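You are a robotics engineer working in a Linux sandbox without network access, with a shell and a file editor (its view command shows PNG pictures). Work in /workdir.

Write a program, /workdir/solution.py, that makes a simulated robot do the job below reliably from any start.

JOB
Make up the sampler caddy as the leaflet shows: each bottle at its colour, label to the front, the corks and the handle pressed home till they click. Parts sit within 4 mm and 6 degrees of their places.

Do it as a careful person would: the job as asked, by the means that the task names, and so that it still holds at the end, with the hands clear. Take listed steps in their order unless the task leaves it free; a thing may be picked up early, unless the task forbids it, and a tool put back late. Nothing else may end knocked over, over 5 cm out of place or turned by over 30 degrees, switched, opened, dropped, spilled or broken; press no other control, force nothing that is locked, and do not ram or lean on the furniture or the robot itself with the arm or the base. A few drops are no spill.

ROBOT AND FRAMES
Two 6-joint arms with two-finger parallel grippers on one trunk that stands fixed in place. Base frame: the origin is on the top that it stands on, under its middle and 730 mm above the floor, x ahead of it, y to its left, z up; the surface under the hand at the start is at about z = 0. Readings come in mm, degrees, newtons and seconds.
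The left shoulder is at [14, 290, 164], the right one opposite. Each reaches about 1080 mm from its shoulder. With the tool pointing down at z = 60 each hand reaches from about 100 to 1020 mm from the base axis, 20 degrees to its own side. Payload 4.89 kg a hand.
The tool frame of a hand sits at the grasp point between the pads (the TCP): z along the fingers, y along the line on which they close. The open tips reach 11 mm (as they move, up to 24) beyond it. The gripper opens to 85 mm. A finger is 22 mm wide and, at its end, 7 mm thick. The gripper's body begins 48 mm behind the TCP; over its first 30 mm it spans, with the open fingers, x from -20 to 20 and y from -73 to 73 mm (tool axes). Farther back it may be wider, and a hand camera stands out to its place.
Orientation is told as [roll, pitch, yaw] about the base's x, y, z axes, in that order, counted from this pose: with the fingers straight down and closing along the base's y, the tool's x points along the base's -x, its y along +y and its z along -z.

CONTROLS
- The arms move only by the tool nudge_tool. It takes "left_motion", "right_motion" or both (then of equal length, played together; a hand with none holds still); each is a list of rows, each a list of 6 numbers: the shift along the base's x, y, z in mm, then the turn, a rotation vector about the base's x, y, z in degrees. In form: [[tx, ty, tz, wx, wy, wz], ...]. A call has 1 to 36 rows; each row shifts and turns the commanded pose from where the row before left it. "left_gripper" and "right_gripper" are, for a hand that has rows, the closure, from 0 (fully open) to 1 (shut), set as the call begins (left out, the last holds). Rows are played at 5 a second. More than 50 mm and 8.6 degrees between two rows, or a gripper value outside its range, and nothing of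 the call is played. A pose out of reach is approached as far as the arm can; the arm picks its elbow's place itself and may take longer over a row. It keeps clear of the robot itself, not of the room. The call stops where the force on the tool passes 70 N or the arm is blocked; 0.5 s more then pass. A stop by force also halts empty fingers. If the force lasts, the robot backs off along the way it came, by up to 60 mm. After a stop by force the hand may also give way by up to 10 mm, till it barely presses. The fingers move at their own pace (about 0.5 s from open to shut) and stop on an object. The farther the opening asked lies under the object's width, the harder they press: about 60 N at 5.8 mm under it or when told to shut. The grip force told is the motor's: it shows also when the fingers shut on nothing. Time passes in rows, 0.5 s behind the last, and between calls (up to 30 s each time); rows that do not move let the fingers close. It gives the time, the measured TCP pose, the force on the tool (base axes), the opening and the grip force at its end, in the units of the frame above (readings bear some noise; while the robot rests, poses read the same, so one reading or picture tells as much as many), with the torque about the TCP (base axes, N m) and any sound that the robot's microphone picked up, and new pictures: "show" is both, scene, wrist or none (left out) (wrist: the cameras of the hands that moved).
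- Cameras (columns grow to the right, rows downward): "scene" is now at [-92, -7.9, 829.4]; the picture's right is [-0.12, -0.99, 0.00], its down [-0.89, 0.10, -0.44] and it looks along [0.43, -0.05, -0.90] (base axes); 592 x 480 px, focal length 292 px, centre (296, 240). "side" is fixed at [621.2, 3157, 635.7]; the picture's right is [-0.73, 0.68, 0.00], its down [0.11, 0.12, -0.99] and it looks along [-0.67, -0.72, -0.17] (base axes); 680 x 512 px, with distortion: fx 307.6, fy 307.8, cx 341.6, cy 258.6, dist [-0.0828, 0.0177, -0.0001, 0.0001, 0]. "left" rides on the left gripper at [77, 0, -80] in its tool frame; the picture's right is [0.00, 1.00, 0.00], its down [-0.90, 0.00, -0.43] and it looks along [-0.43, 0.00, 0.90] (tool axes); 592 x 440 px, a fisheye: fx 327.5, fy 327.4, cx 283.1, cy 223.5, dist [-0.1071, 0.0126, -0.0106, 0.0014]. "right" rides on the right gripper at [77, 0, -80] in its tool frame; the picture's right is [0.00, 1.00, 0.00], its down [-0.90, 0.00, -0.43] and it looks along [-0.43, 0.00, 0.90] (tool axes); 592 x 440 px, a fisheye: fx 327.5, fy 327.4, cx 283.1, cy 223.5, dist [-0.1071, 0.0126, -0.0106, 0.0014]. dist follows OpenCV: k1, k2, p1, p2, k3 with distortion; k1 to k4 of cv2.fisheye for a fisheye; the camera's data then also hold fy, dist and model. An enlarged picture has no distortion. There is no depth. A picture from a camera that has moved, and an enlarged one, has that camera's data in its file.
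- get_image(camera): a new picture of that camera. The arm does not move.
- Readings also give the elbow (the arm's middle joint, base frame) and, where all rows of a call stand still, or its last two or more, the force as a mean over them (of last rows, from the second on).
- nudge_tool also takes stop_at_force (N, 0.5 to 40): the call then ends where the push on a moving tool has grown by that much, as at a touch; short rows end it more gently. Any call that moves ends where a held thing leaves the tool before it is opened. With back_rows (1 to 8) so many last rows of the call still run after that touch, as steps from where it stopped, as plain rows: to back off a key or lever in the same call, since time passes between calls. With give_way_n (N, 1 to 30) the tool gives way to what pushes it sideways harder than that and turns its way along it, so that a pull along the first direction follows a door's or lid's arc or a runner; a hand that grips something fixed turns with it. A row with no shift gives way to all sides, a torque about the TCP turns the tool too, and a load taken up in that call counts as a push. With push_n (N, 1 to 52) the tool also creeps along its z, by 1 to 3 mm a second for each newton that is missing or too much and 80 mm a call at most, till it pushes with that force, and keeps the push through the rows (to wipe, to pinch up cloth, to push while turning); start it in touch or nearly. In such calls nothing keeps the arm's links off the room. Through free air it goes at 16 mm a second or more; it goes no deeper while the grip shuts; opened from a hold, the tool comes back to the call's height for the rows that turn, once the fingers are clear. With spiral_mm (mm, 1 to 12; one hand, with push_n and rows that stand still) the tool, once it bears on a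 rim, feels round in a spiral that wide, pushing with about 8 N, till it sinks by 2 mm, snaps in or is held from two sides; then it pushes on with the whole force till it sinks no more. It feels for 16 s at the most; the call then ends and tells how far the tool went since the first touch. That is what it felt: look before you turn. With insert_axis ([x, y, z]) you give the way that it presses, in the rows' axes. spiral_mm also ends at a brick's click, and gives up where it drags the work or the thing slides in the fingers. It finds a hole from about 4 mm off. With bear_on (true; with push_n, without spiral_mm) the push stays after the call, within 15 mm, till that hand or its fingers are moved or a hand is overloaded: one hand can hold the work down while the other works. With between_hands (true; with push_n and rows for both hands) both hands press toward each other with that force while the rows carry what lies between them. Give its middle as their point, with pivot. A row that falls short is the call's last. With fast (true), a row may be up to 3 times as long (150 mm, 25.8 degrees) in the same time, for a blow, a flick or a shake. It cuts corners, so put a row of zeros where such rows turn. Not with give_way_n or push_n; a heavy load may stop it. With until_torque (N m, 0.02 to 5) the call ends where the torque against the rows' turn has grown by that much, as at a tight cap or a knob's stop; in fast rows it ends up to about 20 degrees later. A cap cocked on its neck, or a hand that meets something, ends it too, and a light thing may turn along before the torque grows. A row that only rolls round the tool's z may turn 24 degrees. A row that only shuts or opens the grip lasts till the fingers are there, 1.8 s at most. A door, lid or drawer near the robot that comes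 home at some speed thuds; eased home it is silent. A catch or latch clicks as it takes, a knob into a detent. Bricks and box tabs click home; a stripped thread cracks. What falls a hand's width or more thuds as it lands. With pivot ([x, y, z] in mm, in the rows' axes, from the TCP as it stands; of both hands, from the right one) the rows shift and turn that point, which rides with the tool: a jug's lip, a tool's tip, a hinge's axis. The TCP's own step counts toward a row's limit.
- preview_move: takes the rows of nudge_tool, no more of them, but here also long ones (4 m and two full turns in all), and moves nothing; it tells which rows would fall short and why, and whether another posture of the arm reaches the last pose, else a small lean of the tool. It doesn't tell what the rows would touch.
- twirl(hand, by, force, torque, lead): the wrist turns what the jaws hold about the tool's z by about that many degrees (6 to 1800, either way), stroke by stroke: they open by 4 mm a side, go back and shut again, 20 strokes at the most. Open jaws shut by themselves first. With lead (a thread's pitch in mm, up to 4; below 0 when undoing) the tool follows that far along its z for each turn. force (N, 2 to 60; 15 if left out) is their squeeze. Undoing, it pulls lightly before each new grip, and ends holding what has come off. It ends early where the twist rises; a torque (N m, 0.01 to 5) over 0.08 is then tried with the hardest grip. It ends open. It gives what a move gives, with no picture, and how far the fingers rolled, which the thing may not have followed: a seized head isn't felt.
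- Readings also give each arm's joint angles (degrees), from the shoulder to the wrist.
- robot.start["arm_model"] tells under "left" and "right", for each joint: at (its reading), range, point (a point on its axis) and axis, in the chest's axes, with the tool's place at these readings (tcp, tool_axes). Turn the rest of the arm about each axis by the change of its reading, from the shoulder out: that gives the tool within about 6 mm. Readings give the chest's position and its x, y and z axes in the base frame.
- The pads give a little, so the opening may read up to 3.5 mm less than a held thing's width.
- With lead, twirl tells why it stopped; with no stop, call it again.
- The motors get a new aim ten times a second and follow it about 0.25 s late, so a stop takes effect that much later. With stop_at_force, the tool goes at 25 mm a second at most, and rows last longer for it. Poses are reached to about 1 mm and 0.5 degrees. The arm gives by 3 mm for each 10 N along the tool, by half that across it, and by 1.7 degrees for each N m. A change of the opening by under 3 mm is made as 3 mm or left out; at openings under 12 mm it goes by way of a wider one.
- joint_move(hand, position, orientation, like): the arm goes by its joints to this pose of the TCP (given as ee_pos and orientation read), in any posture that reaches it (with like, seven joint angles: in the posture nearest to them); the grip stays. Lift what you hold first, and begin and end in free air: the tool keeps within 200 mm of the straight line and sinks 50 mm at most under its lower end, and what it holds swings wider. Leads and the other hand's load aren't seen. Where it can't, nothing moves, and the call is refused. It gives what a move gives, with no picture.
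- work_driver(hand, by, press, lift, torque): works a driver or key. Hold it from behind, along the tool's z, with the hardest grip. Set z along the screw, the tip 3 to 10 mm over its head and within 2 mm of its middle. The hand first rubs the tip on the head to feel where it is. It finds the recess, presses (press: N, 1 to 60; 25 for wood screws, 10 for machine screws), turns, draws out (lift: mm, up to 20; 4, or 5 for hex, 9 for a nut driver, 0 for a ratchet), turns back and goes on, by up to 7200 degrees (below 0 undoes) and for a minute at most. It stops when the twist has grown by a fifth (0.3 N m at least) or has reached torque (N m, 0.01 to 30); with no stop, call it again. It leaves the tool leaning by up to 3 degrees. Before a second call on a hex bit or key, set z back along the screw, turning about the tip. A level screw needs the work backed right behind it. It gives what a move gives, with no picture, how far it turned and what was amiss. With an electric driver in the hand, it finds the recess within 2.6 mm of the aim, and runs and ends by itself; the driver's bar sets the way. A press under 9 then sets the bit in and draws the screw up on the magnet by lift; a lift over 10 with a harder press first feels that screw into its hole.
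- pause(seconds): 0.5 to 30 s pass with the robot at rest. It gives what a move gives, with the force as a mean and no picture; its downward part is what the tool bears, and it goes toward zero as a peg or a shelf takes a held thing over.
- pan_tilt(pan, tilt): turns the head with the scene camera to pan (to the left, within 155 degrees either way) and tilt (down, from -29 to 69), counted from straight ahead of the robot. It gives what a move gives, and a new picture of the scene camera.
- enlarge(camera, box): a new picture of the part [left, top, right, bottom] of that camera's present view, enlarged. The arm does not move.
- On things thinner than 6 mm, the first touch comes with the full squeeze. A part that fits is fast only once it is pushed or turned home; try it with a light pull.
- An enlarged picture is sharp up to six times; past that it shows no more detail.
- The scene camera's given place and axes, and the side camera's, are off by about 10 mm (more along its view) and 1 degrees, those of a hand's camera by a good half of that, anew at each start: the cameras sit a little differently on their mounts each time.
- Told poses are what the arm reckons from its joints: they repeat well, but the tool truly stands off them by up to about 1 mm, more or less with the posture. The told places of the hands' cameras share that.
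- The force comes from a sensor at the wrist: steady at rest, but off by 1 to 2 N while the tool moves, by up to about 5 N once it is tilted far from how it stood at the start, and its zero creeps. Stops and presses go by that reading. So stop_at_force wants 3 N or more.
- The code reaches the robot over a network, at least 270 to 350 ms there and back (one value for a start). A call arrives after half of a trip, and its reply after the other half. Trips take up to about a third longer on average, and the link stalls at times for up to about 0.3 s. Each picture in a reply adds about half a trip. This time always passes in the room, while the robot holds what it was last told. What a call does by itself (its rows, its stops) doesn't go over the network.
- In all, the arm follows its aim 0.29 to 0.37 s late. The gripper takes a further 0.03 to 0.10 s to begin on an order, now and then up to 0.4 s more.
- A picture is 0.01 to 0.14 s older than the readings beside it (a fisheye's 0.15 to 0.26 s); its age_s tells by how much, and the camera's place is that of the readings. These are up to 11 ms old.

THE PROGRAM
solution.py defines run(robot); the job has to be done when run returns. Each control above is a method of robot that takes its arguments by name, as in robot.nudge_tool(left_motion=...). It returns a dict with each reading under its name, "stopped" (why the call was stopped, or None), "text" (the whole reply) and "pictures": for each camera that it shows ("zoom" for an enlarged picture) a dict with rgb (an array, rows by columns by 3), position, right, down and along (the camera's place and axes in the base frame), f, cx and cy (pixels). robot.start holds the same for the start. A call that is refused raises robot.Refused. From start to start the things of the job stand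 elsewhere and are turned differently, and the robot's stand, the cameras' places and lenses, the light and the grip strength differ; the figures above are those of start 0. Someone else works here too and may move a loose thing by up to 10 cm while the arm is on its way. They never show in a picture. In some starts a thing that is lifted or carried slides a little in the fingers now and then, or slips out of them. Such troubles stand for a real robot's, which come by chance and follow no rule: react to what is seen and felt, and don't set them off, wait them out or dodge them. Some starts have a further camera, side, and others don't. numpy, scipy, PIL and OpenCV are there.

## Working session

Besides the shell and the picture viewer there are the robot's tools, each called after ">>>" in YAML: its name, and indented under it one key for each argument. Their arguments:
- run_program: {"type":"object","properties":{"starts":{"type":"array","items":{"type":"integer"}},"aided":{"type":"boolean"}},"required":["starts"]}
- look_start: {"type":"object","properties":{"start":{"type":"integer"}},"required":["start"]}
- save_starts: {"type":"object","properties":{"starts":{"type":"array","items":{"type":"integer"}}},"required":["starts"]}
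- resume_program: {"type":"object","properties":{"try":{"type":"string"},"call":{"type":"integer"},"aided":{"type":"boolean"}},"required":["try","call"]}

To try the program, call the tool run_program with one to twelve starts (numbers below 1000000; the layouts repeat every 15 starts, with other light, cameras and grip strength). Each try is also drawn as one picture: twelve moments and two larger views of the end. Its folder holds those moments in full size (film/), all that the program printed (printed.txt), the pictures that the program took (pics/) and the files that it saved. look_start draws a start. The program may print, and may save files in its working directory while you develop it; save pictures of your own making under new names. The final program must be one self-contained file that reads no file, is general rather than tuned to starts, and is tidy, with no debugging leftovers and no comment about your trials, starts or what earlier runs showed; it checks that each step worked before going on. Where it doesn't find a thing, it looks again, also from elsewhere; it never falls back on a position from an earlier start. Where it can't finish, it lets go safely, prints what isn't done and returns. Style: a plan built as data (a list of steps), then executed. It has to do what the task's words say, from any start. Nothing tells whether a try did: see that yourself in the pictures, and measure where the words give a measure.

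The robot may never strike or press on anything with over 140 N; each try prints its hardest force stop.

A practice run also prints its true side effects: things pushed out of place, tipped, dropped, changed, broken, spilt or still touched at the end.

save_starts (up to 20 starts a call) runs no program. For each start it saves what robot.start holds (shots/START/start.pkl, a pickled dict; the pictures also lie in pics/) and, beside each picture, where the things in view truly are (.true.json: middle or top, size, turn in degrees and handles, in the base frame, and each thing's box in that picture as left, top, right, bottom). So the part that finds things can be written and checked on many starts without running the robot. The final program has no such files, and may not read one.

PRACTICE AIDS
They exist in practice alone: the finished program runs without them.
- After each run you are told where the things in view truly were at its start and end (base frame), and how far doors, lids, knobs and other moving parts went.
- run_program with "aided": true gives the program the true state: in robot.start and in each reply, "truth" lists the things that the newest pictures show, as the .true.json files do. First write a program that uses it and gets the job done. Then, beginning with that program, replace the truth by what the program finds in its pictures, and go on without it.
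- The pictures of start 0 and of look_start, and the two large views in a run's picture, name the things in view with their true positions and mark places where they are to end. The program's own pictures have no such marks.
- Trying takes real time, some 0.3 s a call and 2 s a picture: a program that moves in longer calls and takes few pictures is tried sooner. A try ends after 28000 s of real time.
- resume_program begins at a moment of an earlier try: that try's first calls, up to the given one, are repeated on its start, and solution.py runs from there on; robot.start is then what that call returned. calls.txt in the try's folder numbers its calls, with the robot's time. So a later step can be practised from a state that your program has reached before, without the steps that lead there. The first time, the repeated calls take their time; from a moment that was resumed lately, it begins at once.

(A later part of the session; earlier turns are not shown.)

```bash
cd /workdir && wc -l src/*.py && cat src/10_geometry.py && cat src/40_hand.py
```

```text
  180 src/10_geometry.py
  234 src/20_vision.py
  218 src/30_parts.py
  275 src/40_hand.py
  167 src/50_find.py
   89 src/52_hunt.py
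  337 src/55_scene.py
  383 src/60_job.py
 1883 total
import contextlib
import itertools
from dataclasses import dataclass

import cv2
import numpy as np
from scipy.spatial.transform import Rotation

# ---------------------------------------------------------------- geometry (mm, degrees)

EX, EY, EZ = np.eye(3)
DOWN = np.diag([-1.0, 1.0, -1.0])


def unit(v):
    v = np.asarray(v, float)
    return v / np.maximum(np.linalg.norm(v, axis=-1, keepdims=True), 1e-9)


def wrap(angle, period=360.0):
    return (angle + period / 2) % period - period / 2


def turn(axis, angle):
    return Rotation.from_rotvec(unit(axis) * angle, degrees=True).as_matrix()


def frame(position=(0, 0, 0), axes=None):
    pose = np.eye(4)
    pose[:3, 3] = position
    if axes is not None:
        pose[:3, :3] = axes
    return pose


def upright(x, y, z, yaw=0.0):
    return frame((x, y, z), turn(EZ, yaw))


def on_table(pose):
    return upright(*pose[:2, 3], 0, heading(pose[:3, 0]))


def twist(step):
    return frame(step[:3], Rotation.from_rotvec(step[3:], degrees=True).as_matrix())


def untwist(pose):
    return np.r_[pose[:3, 3], Rotation.from_matrix(pose[:3, :3]).as_rotvec(degrees=True)]


def inverse(pose):
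    return frame(-pose[:3, :3].T @ pose[:3, 3], pose[:3, :3].T)


def apply(pose, points):
    return np.asarray(points, float) @ pose[:3, :3].T + pose[:3, 3]


def shifted(pose, offset):
    return frame(pose[:3, 3] + offset, pose[:3, :3])


def heading(vector):
    return np.degrees(np.arctan2(vector[1], vector[0]))


def angle_between(a, b):
    return np.degrees(np.arccos(np.clip(unit(a) @ unit(b), -1, 1)))


def pointing_down(yaw, pitch=0.0):
    """Tool axes; at yaw 0 the hand camera is on the robot's side, at pitch 25 it looks straight down."""
    return turn(EZ, yaw) @ turn(EY, pitch) @ DOWN


class Shape:
    """A part as short pieces of visible edge, and the solids that hide edges."""

    def __init__(self, spacing, shortest=np.inf, fringe=0.4):
        self.spacing, self.shortest, self.fringe = spacing, shortest, fringe
        self.points, self.spans = np.zeros((0, 3)), np.zeros((0, 3))
        self.radii, self.facing, self.corners = np.zeros(0), np.zeros((0, 3)), np.zeros((0, 3))
        self.boxes, self.rods = [], []

    def pieces(self, length):
        return max(int(round(length / self.spacing)), 1 + 2 * (length > 2 * self.shortest))

    def add(self, points, spans, radius=0.0, facing=(0, 0, 0), corner=(0, 0, 0)):
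        self.points = np.vstack([self.points, points])
        self.spans = np.vstack([self.spans, np.broadcast_to(spans, points.shape)])
        self.facing = np.vstack([self.facing, np.broadcast_to(facing, points.shape)])
        self.corners = np.vstack([self.corners, np.broadcast_to(corner, points.shape)])
        self.radii = np.r_[self.radii, np.full(len(points), radius)]

    def line(self, a, b, **options):
        a, b = np.array(a, float), np.array(b, float)
        n = self.pieces(np.linalg.norm(b - a))
        self.add(a + np.outer((np.arange(n) + 0.5) / n, b - a), (b - a) / n * 0.4, **options)

    def path(self, corners, closed=False, **options):
        for a, b in zip(corners, corners[1:] + (corners[:1] if closed else [])):
            self.line(a, b, **options)

    def ring(self, centre, radius, axis=EZ, count=20):
        u = unit(np.cross(axis, EY if abs(axis[1]) < 0.9 else EX))
        v = np.cross(axis, u)
        a = np.arange(count)[:, None] * 2 * np.pi / count
        self.add(np.add(centre, radius * (np.cos(a) * u + np.sin(a) * v)),
                 (np.cos(a) * v - np.sin(a) * u) * radius * 0.1)

    def rod(self, a, b, radius, solid=True):
        """A cylinder: its two outlines follow the eye."""
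        self.line(a, b, radius=radius)
        self.line(a, b, radius=-radius)
        if solid:
            self.rods.append((np.array(a, float), np.array(b, float), radius))

    def solid(self, a, b):
        self.boxes.append((np.minimum(a, b).astype(float), np.maximum(a, b).astype(float)))

    def box(self, low, high, radius, above=-np.inf):
        """The rounded edges of a box, but for those that lie wholly under a height."""
        middle, half = np.add(low, high) / 2, np.subtract(high, low) / 2 - radius
        for k, signs in itertools.product(range(3), itertools.product((-1, 1), repeat=2)):
            corner, along = np.insert(signs, k, 0), np.eye(3)[k] * half
            if middle[2] + corner[2] * half[2] > above:
                self.line(middle + corner * half - along, middle + corner * half + along,
                          radius=radius, corner=unit(corner))

    def outline(self, eye):
        """The edge points as seen from eye; those of round things lie where the line of sight grazes them."""
        side = unit(np.cross(self.spans, self.points - eye))
        lean = (side * self.corners).sum(1, keepdims=True)
        rounded = np.where(np.abs(lean) > 0.7, side * np.sign(lean), self.corners)
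        return self.points + np.where(self.corners.any(1, keepdims=True), rounded, side) * self.radii[:, None]

    def hides(self, eye, points, margin=-0.35):
        """Which points lie behind this shape's solids, grown by margin."""
        rays = points - eye
        rays = np.where(np.abs(rays) < 1e-9, 1e-9, rays)
        hidden = np.zeros(len(points), bool)
        for low, high in self.boxes:
            a, b = (low - margin - eye) / rays, (high + margin - eye) / rays
            enter, leave = np.minimum(a, b).max(1), np.maximum(a, b).min(1)
            hidden |= (enter < leave) & (enter < 1) & (leave > 0)
        for start, end, radius in self.rods:
            axis, length = unit(end - start), np.linalg.norm(end - start)
            along, height = rays @ axis + 1e-9, (eye - start) @ axis
            across, offset = rays - np.outer(along, axis), eye - start - height * axis
            square = (across ** 2).sum(1) + 1e-9
            middle = -(across @ offset) / square
            gap = middle ** 2 - (offset @ offset - (radius + margin) ** 2) / square
            half = np.sqrt(np.maximum(gap, 0))
            a, b = (-margin - height) / along, (length + margin - height) / along
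            enter = np.maximum(middle - half, np.minimum(a, b))
            leave = np.minimum(middle + half, np.maximum(a, b))
            hidden |= (gap > 0) & (enter < leave) & (enter < 1) & (leave > 0)
        return hidden

    def distance(self, points):
        """How far each point is from this shape's boxes."""
        gaps = [np.linalg.norm(np.maximum(0, np.maximum(low - points, points - high)), axis=1)
                for low, high in self.boxes]
        return np.min(gaps, axis=0)


class Body:
    """Anything with a pose; that of a held part counts from its hand's tool frame. Fits turn it about pivot."""

    def __init__(self, shape=None, pose=None):
        self.shape, self.hand, self.pivot = shape, None, np.eye(4)
        self.sunk, self.blank = 0.0, False
        self.pose = np.eye(4) if pose is None else pose

    def step(self, by):
        self.pose = self.pose @ self.pivot @ twist(by) @ inverse(self.pivot)

    def away_from(self, pose):
        return untwist(inverse(pose @ self.pivot) @ self.pose @ self.pivot)


# ---------------------------------------------------------------- the arms

UPPER_ARM, FOREARM, SIDE_OFFSET, WRIST_LINK, TOOL_LENGTH = 425.0, 392.0, 134.0, 100.0, 242.0
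FULL_SPAN, FULL_OPENING, CLEAR_HEIGHT, OVER_LEAFLET = 806.0, 85.0, 172.0, 280.0
SHOULDER_REACH, SHOULDER_WIDTH, UNDER_SHOULDER, WRIST_RADIUS = 222.0, 72.0, 95.0, 75.0
TO_LEAFLET, TO_WALL, TO_SIDE_WALL = 170.0, 300.0, 555.0
HAND_CORNERS = np.vstack([lattice((-11, 11), (-20, 20), (24,)), lattice((-45, 102), (-45, 45), (-60, -115))])


class Fault(Exception):
    """Something went wrong that another try may mend."""


def between(a, b, share):
    axes = Rotation.from_rotvec(share * Rotation.from_matrix(b[:3, :3] @ a[:3, :3].T).as_rotvec()).as_matrix()
    return frame(a[:3, 3] + share * (b[:3, 3] - a[:3, 3]), axes @ a[:3, :3])


def row(a, b):
    return np.r_[b[:3, 3] - a[:3, 3], Rotation.from_matrix(b[:3, :3] @ a[:3, :3].T).as_rotvec(degrees=True)]


def apart(a, b):
    """Distance and angle between two poses."""
    step = row(a, b)
    return np.linalg.norm(step[:3]), np.linalg.norm(step[3:])


def other_side(hypotenuse, side):
    return np.sqrt(max(hypotenuse ** 2 - side ** 2, 1))


def paced(curve, step):
    """Poses along curve(0..1), one a row, that start and end gently."""
    shares = np.linspace(0, 1, 31)
    poses = [curve(share) for share in shares]
    lengths = np.r_[0, np.cumsum([np.max(np.divide(apart(a, b), (step, 7.5))) for a, b in zip(poses, poses[1:])])]
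    if lengths[-1] < 1e-3:
        return []
    speeds = [0.4, 0.45, 0.15] if lengths[-1] < 1 else [0.3, 0.7] + [1] * int(lengths[-1] - 1) + [0.7, 0.35, 0.1, 0]
    if sum(speeds) < lengths[-1]:
        speeds.insert(2, 1)
    return [curve(np.interp(at, lengths, shares)) for at in np.cumsum(speeds) / sum(speeds) * lengths[-1]]


def line(start, end, step):
    return paced(lambda share: between(start, end, share), step)


class Hand:
    """An arm with its gripper and camera. A posture is azimuth, reach, TCP height, pitch, roll and spin."""

    def __init__(self, robot, name):
        self.robot, self.name, self.side = robot, name, 1 if name == "left" else -1
        self.elbow_back, self.elbow_out, self.handicap = (120, 180, 0) if name == "left" else (15, 55, 6)
        self.base = np.add(robot.start["chest position"], robot.start["arm_model"][name]["point"][0])
        self.lens, self.mount = Lens(robot.start["pictures"][name]), Body()
        self.calibrated, self.white = False, np.zeros(2)
        self.heard, self.load, self.clearance = [], None, CLEAR_HEIGHT
        self.room, self.swing_limit = frame((300, 0, 0)), 10.0
        self.ready = self.pose_at(np.array([-5.0 * self.side, 385, 520, 0, 0, 0]))
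        self.stowed = self.pose_at(np.array([-45.0 * self.side, 150, 1030, -90, 45 * self.side, 0]))
        self.read(robot.start)
        self.aim = self.pose

    def read(self, reply):
        axes = Rotation.from_euler("xyz", reply[self.name + "_orientation"], degrees=True).as_matrix() @ DOWN
        self.pose = frame(reply[self.name + "_ee_pos"], axes)
        self.opening, self.force = reply[self.name + "_width"], np.array(reply[self.name + "_wrist_force"])
        self.reply = reply
        self.heard += [str(reply["heard"])] if reply.get("heard") else []

    def heard_click(self):
        return any("snap" in sound or "click" in sound for sound in self.heard)

    def posture(self, pose):
        wrist = pose[:3, 3] - TOOL_LENGTH * pose[:3, 2] - self.base
        reach = other_side(np.linalg.norm(wrist[:2]), SIDE_OFFSET)
        azimuth = heading(wrist) + self.side * heading((reach, SIDE_OFFSET))
        angles = Rotation.from_matrix(turn(EZ, -azimuth) @ pose[:3, :3] @ DOWN).as_euler("YXZ", degrees=True)
        return np.r_[azimuth, reach, pose[2, 3], angles]

    def pose_at(self, posture):
        swing = turn(EZ, posture[0])
        axes = swing @ Rotation.from_euler("YXZ", posture[3:], degrees=True).as_matrix() @ DOWN
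        position = self.base + swing @ (posture[1], -self.side * SIDE_OFFSET, 0) + TOOL_LENGTH * axes[:, 2]
        return frame(np.r_[position[:2], posture[2]], axes)

    def forearm_end(self, posture):
        """Where the forearm ends, outward and upward from the shoulder."""
        pitch, roll = np.radians(posture[3:5])
        height = posture[2] + TOOL_LENGTH * np.cos(pitch) * np.cos(roll) - self.base[2]
        return np.array([posture[1] - WRIST_LINK * np.cos(pitch), height + WRIST_LINK * np.sin(pitch)])

    def wrist_points(self, pose):
        """Points along the housings that lie across the forearm's end."""
        posture = self.posture(pose)
        outward, upward = self.forearm_end(posture)
        across = lattice((outward,), np.linspace(0, -self.side * SIDE_OFFSET, 4), (upward,))
        return self.base + across @ turn(EZ, posture[0]).T

    def most_back(self, azimuth):
        """How far the elbow may lie behind the shoulder before it nears what is beside the robot."""
        return min(self.elbow_out / max(-self.side * np.sin(np.radians(azimuth)), 0.01), UPPER_ARM)

    def strain(self, pose):
        """A cost for poses that stretch or crowd the arm, or bring it near to the room, the leaflet or a bottle."""
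        posture = self.posture(pose)
        end = self.forearm_end(posture)
        span = np.linalg.norm(end)
        if not 170 < span < FULL_SPAN - 3 or abs(posture[5]) > 165 or abs(posture[4]) > 55 or abs(posture[0]) > 150:
            return np.inf
        bend = np.arccos((UPPER_ARM ** 2 + span ** 2 - FOREARM ** 2) / (2 * UPPER_ARM * span))
        slope = np.radians(heading(end)) + bend
        back = max(0, -UPPER_ARM * np.cos(slope))
        if back > self.most_back(posture[0]):
            return np.inf
        tool = (apply(pose, [(0, 0, -60), (0, 0, -150), (0, 0, -TOOL_LENGTH), (65, 0, -85)]) - self.base)
        tool = tool @ turn(EZ, posture[0]) + (0, self.side * SIDE_OFFSET, 0)
        upper_arm = np.array([np.cos(slope), 0, np.sin(slope)])
        gaps = np.linalg.norm(tool - np.outer(np.clip(tool @ upper_arm, 0, UPPER_ARM), upper_arm), axis=1)
        joints = [apply(pose, (0, 0, -TOOL_LENGTH - 50)), self.base + turn(EZ, posture[0]) @ (end[0], 0, end[1])]
        depth, leftward, height = apply(inverse(self.room), np.vstack([joints, apply(pose, HAND_CORNERS)])).T
        excess = [(back - 120) / self.elbow_back, (span - 785) / 25, (145 - gaps.min()) / 15,
                  (abs(posture[5]) - 150) / 12, self.side * posture[0] - self.swing_limit,
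                  (depth.max() - TO_WALL) / 7, (-leftward.min() - TO_SIDE_WALL) / 7,
                  (np.minimum(1.5 * (depth - TO_LEAFLET), OVER_LEAFLET) - height).max() / 20]
        return float(np.square(np.maximum(excess, 0)).sum())

    def keep_clear_of(self, points):
        """The shoulder juts out on the inner side: it may swing outward only till it nears one of these points."""
        offsets = (points[points[:, 2] > UNDER_SHOULDER] - self.base) @ (1, self.side * 1j, 0)
        offsets = offsets[np.abs(offsets) < SHOULDER_REACH]
        limits = np.angle(offsets) + np.arccos(np.minimum(SHOULDER_WIDTH / np.abs(offsets), 1))
        self.swing_limit = np.degrees(limits.min(initial=np.pi / 2))

    def leg(self, start, end):
        """A curve between two postures: a chord that neither nears the base nor leaves the arm's reach."""
        ends = [posture[1] * np.exp(1j * np.radians(posture[0])) for posture in (start, end)]

        def curve(share):
            posture, point = start + share * (end - start), ends[0] + share * (ends[1] - ends[0])
            posture[:2] = np.angle(point, deg=True), max(abs(point), min(start[1], end[1]))
            outward, upward = self.forearm_end(posture)
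            back = self.most_back(posture[0])
            nearest = other_side(FOREARM, upward - other_side(UPPER_ARM, back)) - back
            posture[1] += np.clip(outward, nearest, other_side(FULL_SPAN - 3, upward)) - outward
            return self.pose_at(posture)
        return curve

    def safe_height(self, pose, load=None):
        """The TCP's height at which the hand, so turned, and its load (points, tool frame) pass over all parts."""
        if load is None:
            load = np.zeros((1, 3)) if self.load is None else apply(self.load.pose, self.load.shape.points)
        under_wrist = self.wrist_points(pose)[0, 2] - WRIST_RADIUS - pose[2, 3]
        return self.clearance - min((np.vstack([HAND_CORNERS, load]) @ pose[2, :3]).min(), under_wrist)

    def route(self, start, target, load=None):
        """Poses, one a row: up, across and down."""
        distance, angle = apart(start, target)
        if distance < 25 and angle < 20:
            return line(start, target, 30) + [target]
        height = max(max(self.safe_height(pose, load), min(pose[2, 3], OVER_LEAFLET)) for pose in (start, target))
        first, last = self.posture(start), self.posture(target)
        stops = [first] + [np.r_[p[:2], max(p[2], height), p[3:]] for p in (first, last)] + [last]
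        return [pose for a, b in zip(stops, stops[1:]) for pose in paced(self.leg(a, b), 42)] or [target]

    def rows(self, poses):
        return {self.name + "_motion": [row(a, b).tolist() for a, b in zip([self.aim] + poses, poses)]}

    def reaches(self, poses):
        """Ask the robot whether it can follow these poses."""
        poses = [poses[k] for k in np.unique(np.linspace(0, len(poses) - 1, 36).round().astype(int))]
        try:
            text = self.robot.preview_move(**self.rows(poses))["text"]
            if "every row is in reach" not in text: print('   PREVIEW', text[:330].replace(chr(10), ' '))  # dev
            return "every row is in reach" in text
        except self.robot.Refused:
            return False

    def play(self, poses, opening=None, **options):
        """Drive the tool through poses, one a row. False if it did not get to the last."""
        if opening is not None:
            options[self.name + "_gripper"] = float(np.clip(1 - opening / FULL_OPENING, 0, 1))
        for first in range(0, len(poses), 36):
            chunk = poses[first:first + 36]
            self.read(self.robot.nudge_tool(**self.rows(chunk), **options))
            note_call(self, chunk, options)  # dev
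            distance, angle = apart(self.pose, chunk[-1])
            self.aim = self.pose if self.reply["stopped"] or distance > 1.3 or angle > 0.8 else chunk[-1]
            if self.reply["stopped"] or distance > 8:
                return False
        return True

    def fingers(self, opening):
        self.play([self.aim], opening)

    def move(self, target, step=30, opening=None):
        return self.play(line(self.aim, target, step) + [target], opening)

    def creep(self, stages, force):
        """Go through (pose, mm a row) stages. False if the tool met something on the way."""
        poses = [self.aim]
        for target, step in stages:
            start, count = poses[-1], int(np.ceil(np.max(np.divide(apart(poses[-1], target), (step, 2))) + 1e-6))
            poses += [between(start, target, (k + 1) / count) for k in range(count)]
        return self.play(poses[1:], stop_at_force=force)

    def push(self, force, rows, **options):
        """Bear down with this force. The arm gives under it, so its aim ends up below the tool."""
        self.play([self.aim] * rows, push_n=force, insert_axis=[0, 0, -1], **options)
        self.aim = shifted(self.pose, (0, 0, 0 if self.reply["stopped"] else -0.3 * max(self.force[2], 0)))

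    def settle(self, target):
        """Go to a pose close by as exactly as the arm can."""
        for _ in range(3):
            self.move(target)
            error = np.abs(row(self.pose, target))
            if error[:2].max() < 0.65 and error[2] < 1.5 and error[3:].max() < 0.45:
                return
            self.aim = self.pose

    def rise(self, distance):
        self.move(shifted(self.aim, (0, 0, max(distance, 0))), 10)

    def travel(self, target, opening=None, lift=0):
        """Go to a pose over the tops of the parts, after easing straight up by lift."""
        if opening is not None and opening > self.opening + 3 and self.aim[2, 3] < self.safe_height(self.aim) - 15:
            self.travel(shifted(self.aim, (0, 0, self.safe_height(self.aim) - self.aim[2, 3])))
        start = shifted(self.aim, (0, 0, lift))
        if not self.play(line(self.aim, start, 10)[:-3] + self.route(start, target), opening):
            raise Fault(f"the {self.name} hand did not get through: {self.reply['stopped']}")

    def travel_to_any(self, poses, opening=None, lift=0):
        """Go to the first of these poses that the robot says it can reach, from here or else from the ready pose."""
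        poses = [pose for pose in poses if self.strain(pose) < np.inf]
        for pose in poses:
            if self.reaches(self.route(shifted(self.aim, (0, 0, lift)), pose)):
                return self.travel(pose, opening, lift)
        if not poses or not self.get_ready(lift):
            raise Fault(f"the {self.name} hand cannot get there")
        return self.travel_to_any(poses, opening)

    def get_ready(self, lift=0):
        """Go to the pose from which all ways are open. False if the hand is there already."""
        if apart(self.aim, self.ready)[0] < 10:
            return False
        self.travel(self.ready, lift=lift)
        return True

    def approach(self, target, opening=None, lift=0):
        """Travel to above a pose and feel the way down to it. False if something is in the way."""
        drop = max(0, self.safe_height(target) - target[2, 3])
        self.travel(shifted(target, (0, 0, drop)), opening, lift)
        return drop == 0 or self.creep([(target, 5), (target, 5)], 5)

    def look(self, points=None, margin=12):
        """A picture, enlarged round these points (base frame) if they leave room for that."""
        box = None
        if points is not None:
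            pixels = self.lens.pixels(apply(inverse(self.pose @ CAMERA @ self.mount.pose), points))
            pixels = np.clip(pixels, 0, self.lens.size - 1)
            half = max(np.ptp(pixels, axis=0).max() / 2 + margin, 50)
            if half < 190:
                middle = np.clip((pixels.min(0) + pixels.max(0)) / 2, half, self.lens.size - 1 - half)
                box = [int(v) for v in np.r_[middle - half, middle + half]]
        if box is None:
            picture = self.robot.get_image(camera=self.name)
        else:
            picture = self.robot.enlarge(camera=self.name, box=box)
        view = View(picture["pictures"]["zoom" if box else self.name], self)
        note_view(view, picture)  # dev
        return view
```

```bash
cd /workdir && cat src/60_job.py
```

```text
# ---------------------------------------------------------------- the job

CORK_SEAT, HANDLE_SEAT = FLOOR + BOTTLE_HEIGHT - STEM + 1.5, POST + YOKE_THICK - PIN + 1
PLAN = [
    ("find_caddy",), ("take_stock",), ("read_colours",),
    *[("fit", "divider", x, FLOOR) for x in (-PITCH, 0, PITCH)],
    *[("fit", "bottle", x, FLOOR) for x in CELLS],
    ("fit", "yoke", 0, POST),
    *[(action, "cork", x, CORK_SEAT) for x in CELLS for action in ("fit", "press")],
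    ("fit", "handle", 0, HANDLE_SEAT), ("press", "handle", 0, HANDLE_SEAT),
]
TRIES, DETOUR, HOPELESS = 10, 14, 45


def backed_off(pose, distance):
    return shifted(pose, -distance * pose[:3, 2])


def awkwardness(tool):
    """A cost for a tool that leans far, or whose fingers do not close level."""
    if tool[2, 2] > -0.4 or abs(tool[2, 1]) > 0.6:
        return np.inf
    return 10 * max(0, 0.75 + tool[2, 2]) + (tool[2, 1] / 0.25) ** 2


def resemblance(tool, failed):
    """A cost for a grip that closes along the same line as one that has failed, more if it leans alike too."""
    distance, angle = apart(tool, failed)
    return (distance < 45 and abs(tool[:3, 1] @ failed[:3, 1]) > 0.93) * (3 + 3 * (angle < 25))


def standing_grips(kind):
    width, tips, yaws = kind.grip
    for yaw, pitch in itertools.product(yaws, (0, 15, 25, 35, -15)):
        axes, lean = pointing_down(yaw, pitch), np.sin(np.radians(pitch))
        end = turn(EZ, yaw) @ (-9 * lean, 0, tips + 11 * abs(lean))
        cost = (pitch / 22) ** 2 + (pitch < 0) * 0.5 + (kind is BOTTLE) * ((yaw - 90) / 25) ** 2
        yield cost, frame(end - fingertip(width) * axes[:, 2], axes), width


def fallen_grips(kind):
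    for (closing, width, point, beyond), angle, sign in itertools.product(kind.pinches, range(5, 360, 10), (1, -1)):
        along = turn(closing, angle) @ (EX if closing[2] else EZ)
        axes = np.column_stack([np.cross(sign * closing, along), sign * closing, along])
        yield 0, frame(point + (beyond - fingertip(width)) * along, axes), width


def grips(part):
    """The ways to take a part as it rests: (cost, the tool's pose in the part's frame, the width between the pads)."""
    floor = part.ground()
    for cost, grip, width in (standing_grips if part.stands() else fallen_grips)(part.kind):
        tool = part.pose @ grip
        if awkwardness(tool) < np.inf:
            tips = apply(tool, lattice((-11, 11), (-width / 2 - 14, width / 2 + 14), (fingertip(width),)))
            raised = shifted(tool, (0, 0, max(0, floor - tips[:, 2].min())))
            yield cost + awkwardness(tool), inverse(part.pose) @ raised, width


def open_width(part, width):
    return width + (24 if part.stands() else 14)


def sits(part, bottom):
    """Whether a held part that has come to bear is down in its seat, whether or not it has slid in the fingers."""
    foot, as_taken = part.world()[2, 3], part.world()[2, 3] + part.slid()
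    return as_taken > bottom - 3 and (foot < bottom + 3 or as_taken < WALL - 10)


class Job(Scene):
    """The steps of the plan. Each checks its own result and raises Fault if it has to be tried again."""

    def __init__(self, robot):
        super().__init__(robot)
        self.failed_grips = []

    def clash(self, hand, tool, opening, part):
        """A cost for the hand or the wrist coming too near to the table or to other parts."""
        shape = gripper_shape(opening)
        shape.solid((20, -28, -115), (102, 28, -60))
        shape.solid((-45, -45, -290), (45, 45, -110))
        points = np.vstack([other.points() for other in self.parts if other is not part])
        wrist = hand.wrist_points(tool)
        gap = min(shape.distance(apply(inverse(tool), points)).min(), apply(tool, HAND_CORNERS[4:])[:, 2].min() - BOARD,
                  min(np.linalg.norm(points - wrist[:, None], axis=2).min(), wrist[0, 2] - BOARD) - WRIST_RADIUS)
        return max(0, 7 - gap) ** 2 / 3 + 10 * (gap <= 0)

    def resting_places(self, part):
        """Poses, each with a cost, in which a part could be left on the bare table; standing is best."""
        if part.kind is HANDLE:
            return [(0, part.home)]
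        others = np.vstack([other.points()[:, :2] for other in self.parts if other is not part])
        bases = np.array([hand.base[:2] for hand in self.hands])
        room = 40 + np.abs(part.shape.points[:, :2]).max()
        spots = [spot for spot in self.bare if 95 < spot[0] < 400 and np.linalg.norm(bases - spot, axis=1).min() > 240
                 and np.linalg.norm(others - spot, axis=1).min() > room]
        spots.sort(key=lambda spot: np.linalg.norm(spot - (240, 80)))
        stances = [(0, np.eye(4))] + [(10, stance) for stance in part.kind.halfway if not part.stands()]
        return [(cost, upright(*spot, 0, yaw) @ stance) for spot in spots[:12:3] for yaw in AROUND
                for cost, stance in stances]

    def ways_to(self, goals, hand, part, grip, width):
        """The goals that the hand can bring a part to with this grip, each with a cost."""
        for cost, goal in goals:
            end = goal @ grip
            cost += awkwardness(end) + (part.kind is CORK) * (end[:3, 1] @ self.caddy.pose[:3, 0]) ** 2
            if cost < HOPELESS:
                cost += hand.strain(end) + hand.strain(shifted(end, (0, 0, 50)))
            if cost < HOPELESS:
                cost += self.clash(hand, end, width + 10, part)
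            if cost < HOPELESS:
                yield cost, goal

    def options(self, part, goals):
        """The ways to take a part to one of the goals, the cheapest first: (cost, hand, grip, width, goal)."""
        goals, options = [(cost, goal @ flip) for cost, goal in goals for flip in part.kind.flips], []
        for hand, (cost, grip, width) in itertools.product(self.hands, list(grips(part))):
            tool = part.pose @ grip
            spin = hand.posture(tool)[5]
            cost += hand.handicap + hand.strain(tool) + hand.strain(backed_off(tool, 55))
            cost += sum(resemblance(tool, failed) for failed in self.failed_grips)
            if cost < HOPELESS:
                cost += self.clash(hand, tool, open_width(part, width), part)
                cost += abs(hand.posture(hand.pose)[5] - spin) / 600
                ways = [(cost + extra + abs(hand.posture(goal @ grip)[5] - spin) / 400, hand, grip, width, goal)
                        for extra, goal in self.ways_to(goals, hand, part, grip, width)]
                options += sorted(ways, key=lambda option: option[0])[:2]
        return sorted(options, key=lambda option: option[0])

    def ranked(self, part, seats):
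        """Easy ways straight to a seat; then the hard ones, among those that lead to a place for a new grip."""
        direct = self.options(part, [(0, seat) for seat in seats])
        yield from (option for option in direct if option[0] <= DETOUR)
        detours = self.options(part, [(DETOUR + cost, pose) for cost, pose in self.resting_places(part)])
        yield from sorted((option for option in direct + detours if option[0] > DETOUR), key=lambda option: option[0])

    def choose(self, part, seats):
        """The hand, grip, width and goal that suit the arm best, and that the robot says it can reach."""
        asked = []
        for cost, hand, grip, width, goal in self.ranked(part, seats):
            if asked.count(hand) < 20:
                asked.append(hand)
                self.use(hand)
                tool, load = part.pose @ grip, apply(inverse(grip), part.shape.points)
                way = hand.route(hand.aim, backed_off(tool, 55))[::3] + [tool] * 2 + hand.route(tool, goal @ grip, load)
                if hand.reaches(way):
                    print('choose', part.name, round(cost, 2), hand.name, width, 'lean %.0f %.0f' % (angle_between(tool[:3, 2], -EZ), angle_between((goal @ grip)[:3, 2], -EZ)), goal[:3, 3])  # dev
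                    return hand, grip, width, goal
        self.hand.get_ready()
        self.lose(part, "is out of reach")

    def give_up_grip(self, part, why):
        self.hand.move(backed_off(self.hand.aim, 40))
        self.lose(part, why)

    def pick(self, part, seats):
        """Take a part, if it can be done so that it goes straight to one of the seats. Gives the goal chosen."""
        hand, grip, width, goal = self.choose(part, seats)
        if not hand.calibrated:
            self.calibrate(hand)
        self.failed_grips.append(part.pose @ grip)
        if not hand.approach(backed_off(part.pose @ grip, 55), open_width(part, width)):
            self.give_up_grip(part, "has something in the way")
        reach, needed = (6, 0.65) if part.stands() else (3, 0.45)
        if not self.fit_resting(hand.look(part.points(), 20), part, reach, needed):
            self.lose(part, "is not where it was")
        tool = part.pose @ grip
        if not hand.creep([(backed_off(tool, 10), 5), (tool, 5 if part.stands() else 2), (tool, 5)], 6):
            if apart(hand.pose, tool)[0] > (2 if part.stands() else 4):
                self.give_up_grip(part, "has something in the way")
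            hand.rise(1)
        hand.fingers(0)
        if abs(hand.opening - width) > 2.5:
            self.refuted.append((part.name, part.middle()))
            hand.fingers(open_width(part, width))
            self.give_up_grip(part, "was missed by the fingers")
        self.failed_grips.pop()
        error = untwist(inverse(hand.pose) @ tool)
        print('  grasp error', error, hand.opening, hand.reply[hand.name + '_grip_force'], hand.force)  # dev
        error[[1, 3] if part.kind is BOTTLE and part.stands() else [1, 3, 5]] = 0
        flip = max(part.kind.flips, key=lambda flip: (goal @ flip)[2, 2])
        part.home, part.width = part.pose @ flip, width
        part.hold(hand, twist(error) @ inverse(grip) @ flip)
        part.taken = part.pose
        hand.heard.clear()
        return goal @ flip

    def check_hold(self, part):
        if abs(part.hand.opening - part.width) > 3:
            part.leave(part.world())
            self.lose(part, "has slipped out")

    def release(self, part, pose):
        hand = part.hand
        hand.fingers(part.width + 10)
        part.leave(pose)
        hand.move(backed_off(hand.aim, 45), 20)

    def set_down(self, part):
        """Leave the held part on the table, to be looked at and taken afresh."""
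        hand, grip = part.hand, inverse(part.pose)
        ways = sorted(self.ways_to(self.resting_places(part), hand, part, grip, part.width), key=lambda way: way[0])
        goal = next((goal for _, goal in ways[:20] if hand.reaches(hand.route(hand.aim, goal @ grip))), part.home)
        print('  set down', part.name, goal[:3, 3], [round(w[0], 1) for w in ways[:3]])  # dev
        if hand.approach(shifted(goal @ grip, (0, 0, 35)), lift=25):
            self.check_hold(part)
            self.fit_held(hand.look(part.points(), 20), part, True)
            stages = [(25, 4), (6, 4), (-8 - part.slid(), 1.5)]
            hand.creep([(shifted(goal, (0, 0, height)) @ inverse(part.pose), step) for height, step in stages], 4)
        self.check_hold(part)
        print('  down at', row(goal, part.world()), hand.force)  # dev
        if part.world()[2, 3] > goal[2, 3] + 20:
            self.bare = [spot for spot in self.bare if np.linalg.norm(spot - goal[:2, 3]) > 50]
            raise Fault(f"something is in the way where the {part.name} was to be set down")
        self.release(part, part.world())
        part.missing = True

    def carrying(self, part, seat, height):
        """The tool pose that holds the part over its seat with its foot at this height."""
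        goal = self.caddy.pose @ seat
        return shifted(goal, (0, 0, height - goal[2, 3])) @ inverse(part.pose)

    def bring(self, part, seat, lift, knocked):
        """Carry the part over the caddy, to where the camera sees both, and check on both."""
        hand = part.hand

        def worth(tool):
            seen = Sight(hand, tool, hand.lens).visible(self.caddy, self.known())[1]
            return min(seen.sum(), 170) - 0.3 * apart(tool, above)[0] - 20 * hand.strain(tool)

        for _ in range(3):
            above = self.carrying(part, seat, hand.clearance)
            offsets = lattice((0, -40, 40), (0, -55, 55), (0,)) @ turn(EZ, heading(above[:3, 0])).T
            poses = [shifted(above, offset) for offset in offsets]
            hand.travel_to_any(sorted(poses, key=worth, reverse=True), lift=lift)
            self.check_hold(part)
            view, lift = hand.look(np.vstack([self.caddy.points(), part.points()]), 15), 0
            self.fit_held(view, part, knocked)
            if self.track_caddy(view, 8):
                return
            self.caddy.missing = True
            self.regain_caddy()
        raise Fault("the caddy cannot be made out")

    def insert(self, part, seat, spiral):
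        """Lower the held part into its seat. True if it comes to bear there and nowhere higher."""
        hand, kind, bottom = part.hand, part.kind, seat[2, 3]
        clear_of_post = shifted(seat, seat[:3, 3] * (-0.035 * (kind is BOTTLE), 0, 0))
        arrived = hand.approach(self.carrying(part, clear_of_post, kind.entry + 14))
        self.check_hold(part)
        cell = apply(self.caddy.pose @ upright(seat[0, 3], 0, 40), lattice((-45, 45), (-30, 30), (0,)))
        view = hand.look(np.vstack([part.points(), cell]), 15)
        self.fit_held(view, part)
        if not arrived or kind in (DIVIDER, BOTTLE) and not self.track_caddy(view, 2, ()):
            return False
        hand.settle(self.carrying(part, seat, kind.entry + 5))
        heights = [(kind.entry - 6, 1.5), (min(kind.entry - 7, bottom + 5), 5), (bottom - 4 - part.slid(), 1.5)]
        hand.creep([(self.carrying(part, seat, height), step) for height, step in heights], 4.5)
        print('  depth %.1f' % (part.world()[2, 3] - bottom), hand.force)  # dev
        self.check_hold(part)
        if not sits(part, bottom):
            self.fit_held(hand.look(np.vstack([part.points(), cell]), 15), part)
        if not sits(part, bottom) and bottom < part.world()[2, 3] < kind.entry + 1.5 and spiral:
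            hand.push(8, 4, spiral_mm=spiral)
            print('  SPIRAL %.1f' % (part.world()[2, 3] - bottom), hand.force)  # dev
            if bottom + 3 < part.world()[2, 3] < kind.entry - 8:
                hand.creep([(shifted(hand.aim, (0, 0, bottom - 4 - part.world()[2, 3] - part.slid())), 2)], 4.5)
                print('  depth after %.1f' % (part.world()[2, 3] - bottom), hand.force)  # dev
        self.check_hold(part)
        return sits(part, bottom)

    def put(self, part, seat):
        """Seat the held part, let go, and look whether it has stayed."""
        hand, entry = part.hand, part.kind.entry
        for attempt, spiral in enumerate((0, 0, 0, 2.5, 0) if part.kind is HANDLE else (2.5, 2.5, 4.5)):
            self.bring(part, seat, max(5, entry + 8 - part.world()[2, 3]) if attempt else 25, attempt > 0)
            if self.insert(part, seat, spiral):
                break
        else:
            hand.rise(entry + 8 - part.world()[2, 3])
            raise Fault(f"the {part.name} does not go in")
        self.release(part, self.caddy.pose @ seat)
        part.seat, part.clicked = seat, hand.heard_click()
        view = hand.look(self.caddy.points(), 15)
        self.caddy.missing = not self.track_caddy(view, 3)
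        print('  tint %.2f' % tint_shown(view, part, self.known()))  # dev
        if tint_shown(view, part, self.known()) < 0.12:
            part.seat = None
            self.lose(part, "is not seen in its seat")

    def nearest_seat(self, pose, part, slot):
        seats = [slot @ upright(0, 0, 0, spin) for spin in part.kind.symmetry]
        return min(seats, key=lambda seat: apart(pose, self.caddy.pose @ seat)[1])

    def fit(self, name, x, z):
        """Put a part into its slot in the caddy, unless it has dropped right into it."""
        def off_seat(pose):
            return apart(pose, self.caddy.pose @ self.nearest_seat(pose, part, slot))

        name, slot = self.bottle_for[x] if name == "bottle" else name, upright(x, 0, z)
        self.regain_caddy()
        part = self.fetch(name)
        if part.blank and part.stands():
            self.find_front(part)
        if np.less(off_seat(part.pose), (3, 16 if part.kind is CORK else 5)).all():
            part.seat = self.nearest_seat(part.pose, part, slot)
        else:
            seats = [self.caddy.pose @ slot @ upright(0, 0, 0, spin) for spin in part.kind.symmetry if not part.blank]
            goal = self.pick(part, seats)
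            if off_seat(goal)[0] > 20:
                raise Fault(f"the {name} has to be set down and taken afresh")
            self.put(part, self.nearest_seat(goal, part, slot))
        self.mind_shoulders()
        for hand in self.hands:
            hand.clearance = max(hand.clearance, z + part.kind.height + 15)

    def press(self, name, x, z):
        """Push a seated part home with the shut fingers, harder each time, till it clicks."""
        part = next(part for part in self.parts if part.seat is not None and np.allclose(part.seat[:3, 3], (x, 0, z)))
        if part.clicked:
            return
        self.regain_caddy()
        hand, top = self.hand, apply(part.pose, (0, 0, part.kind.height + fingertip(0)))
        yaws = heading(-hand.pose[:3, 0]) + np.array([0, 90, -90, 180])
        hand.travel_to_any([frame(top + 14 * EZ, pointing_down(yaw)) for yaw in yaws], 0)
        tool = frame(top, hand.aim[:3, :3])
        hand.heard.clear()
        touched = not hand.creep([(shifted(tool, (0, 0, 5)), 4), (shifted(tool, (0, 0, -6)), 2)], 4)
        print('  touch %.1f' % (hand.pose[2, 3] - top[2]), hand.heard)  # dev
        for force in (22, 38, 52, 52):
            if touched and not hand.heard_click():
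                hand.push(force, 4)
                print('  push', force, '%.1f' % (hand.pose[2, 3] - top[2]), hand.heard)  # dev
        hand.move(shifted(tool, (0, 0, 20)), 10)
        part.clicked = hand.heard_click()
        if not part.clicked:
            self.caddy.missing = True
            raise Fault(f"the {name} did not click")

    def empty_hand(self):
        part = self.hand and self.hand.load
        if part:
            self.hand.fingers(0)
            with contextlib.suppress(Fault):
                self.check_hold(part)
            if not part.missing:
                self.set_down(part)

    def perform(self, step):
        for _ in range(TRIES):
            try:
                self.empty_hand()
                getattr(self, step[0])(*step[1:])
                return True
            except (Fault, self.robot.Refused) as fault:
                print(f"{describe(step)}: {fault}")
        return False

    def withdraw(self):
        """Let go of what is still held, as low as it gets, and take the hands away."""
        for hand in self.hands:
            with contextlib.suppress(Fault, self.robot.Refused):
                if hand.load:
                    self.use(hand)
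                    self.empty_hand()
            with contextlib.suppress(Fault, self.robot.Refused):
                if hand.load:
                    hand.creep([(shifted(hand.aim, (0, 0, -hand.load.points()[:, 2].min() - 8)), 4)], 4)
                    self.release(hand.load, hand.load.world())
                if hand is self.hand:
                    hand.get_ready()


def describe(step):
    return step[0].replace("_", " ") + (f" the {step[1]} at {step[2]:.0f} mm" if step[1:] else "")


def run(robot):
    job = Job(robot)
    done = len(list(itertools.takewhile(job.perform, PLAN)))
    job.withdraw()
    print("Not done: " + "; ".join(map(describe, PLAN[done:])) if PLAN[done:] else "The caddy is made up.")
```

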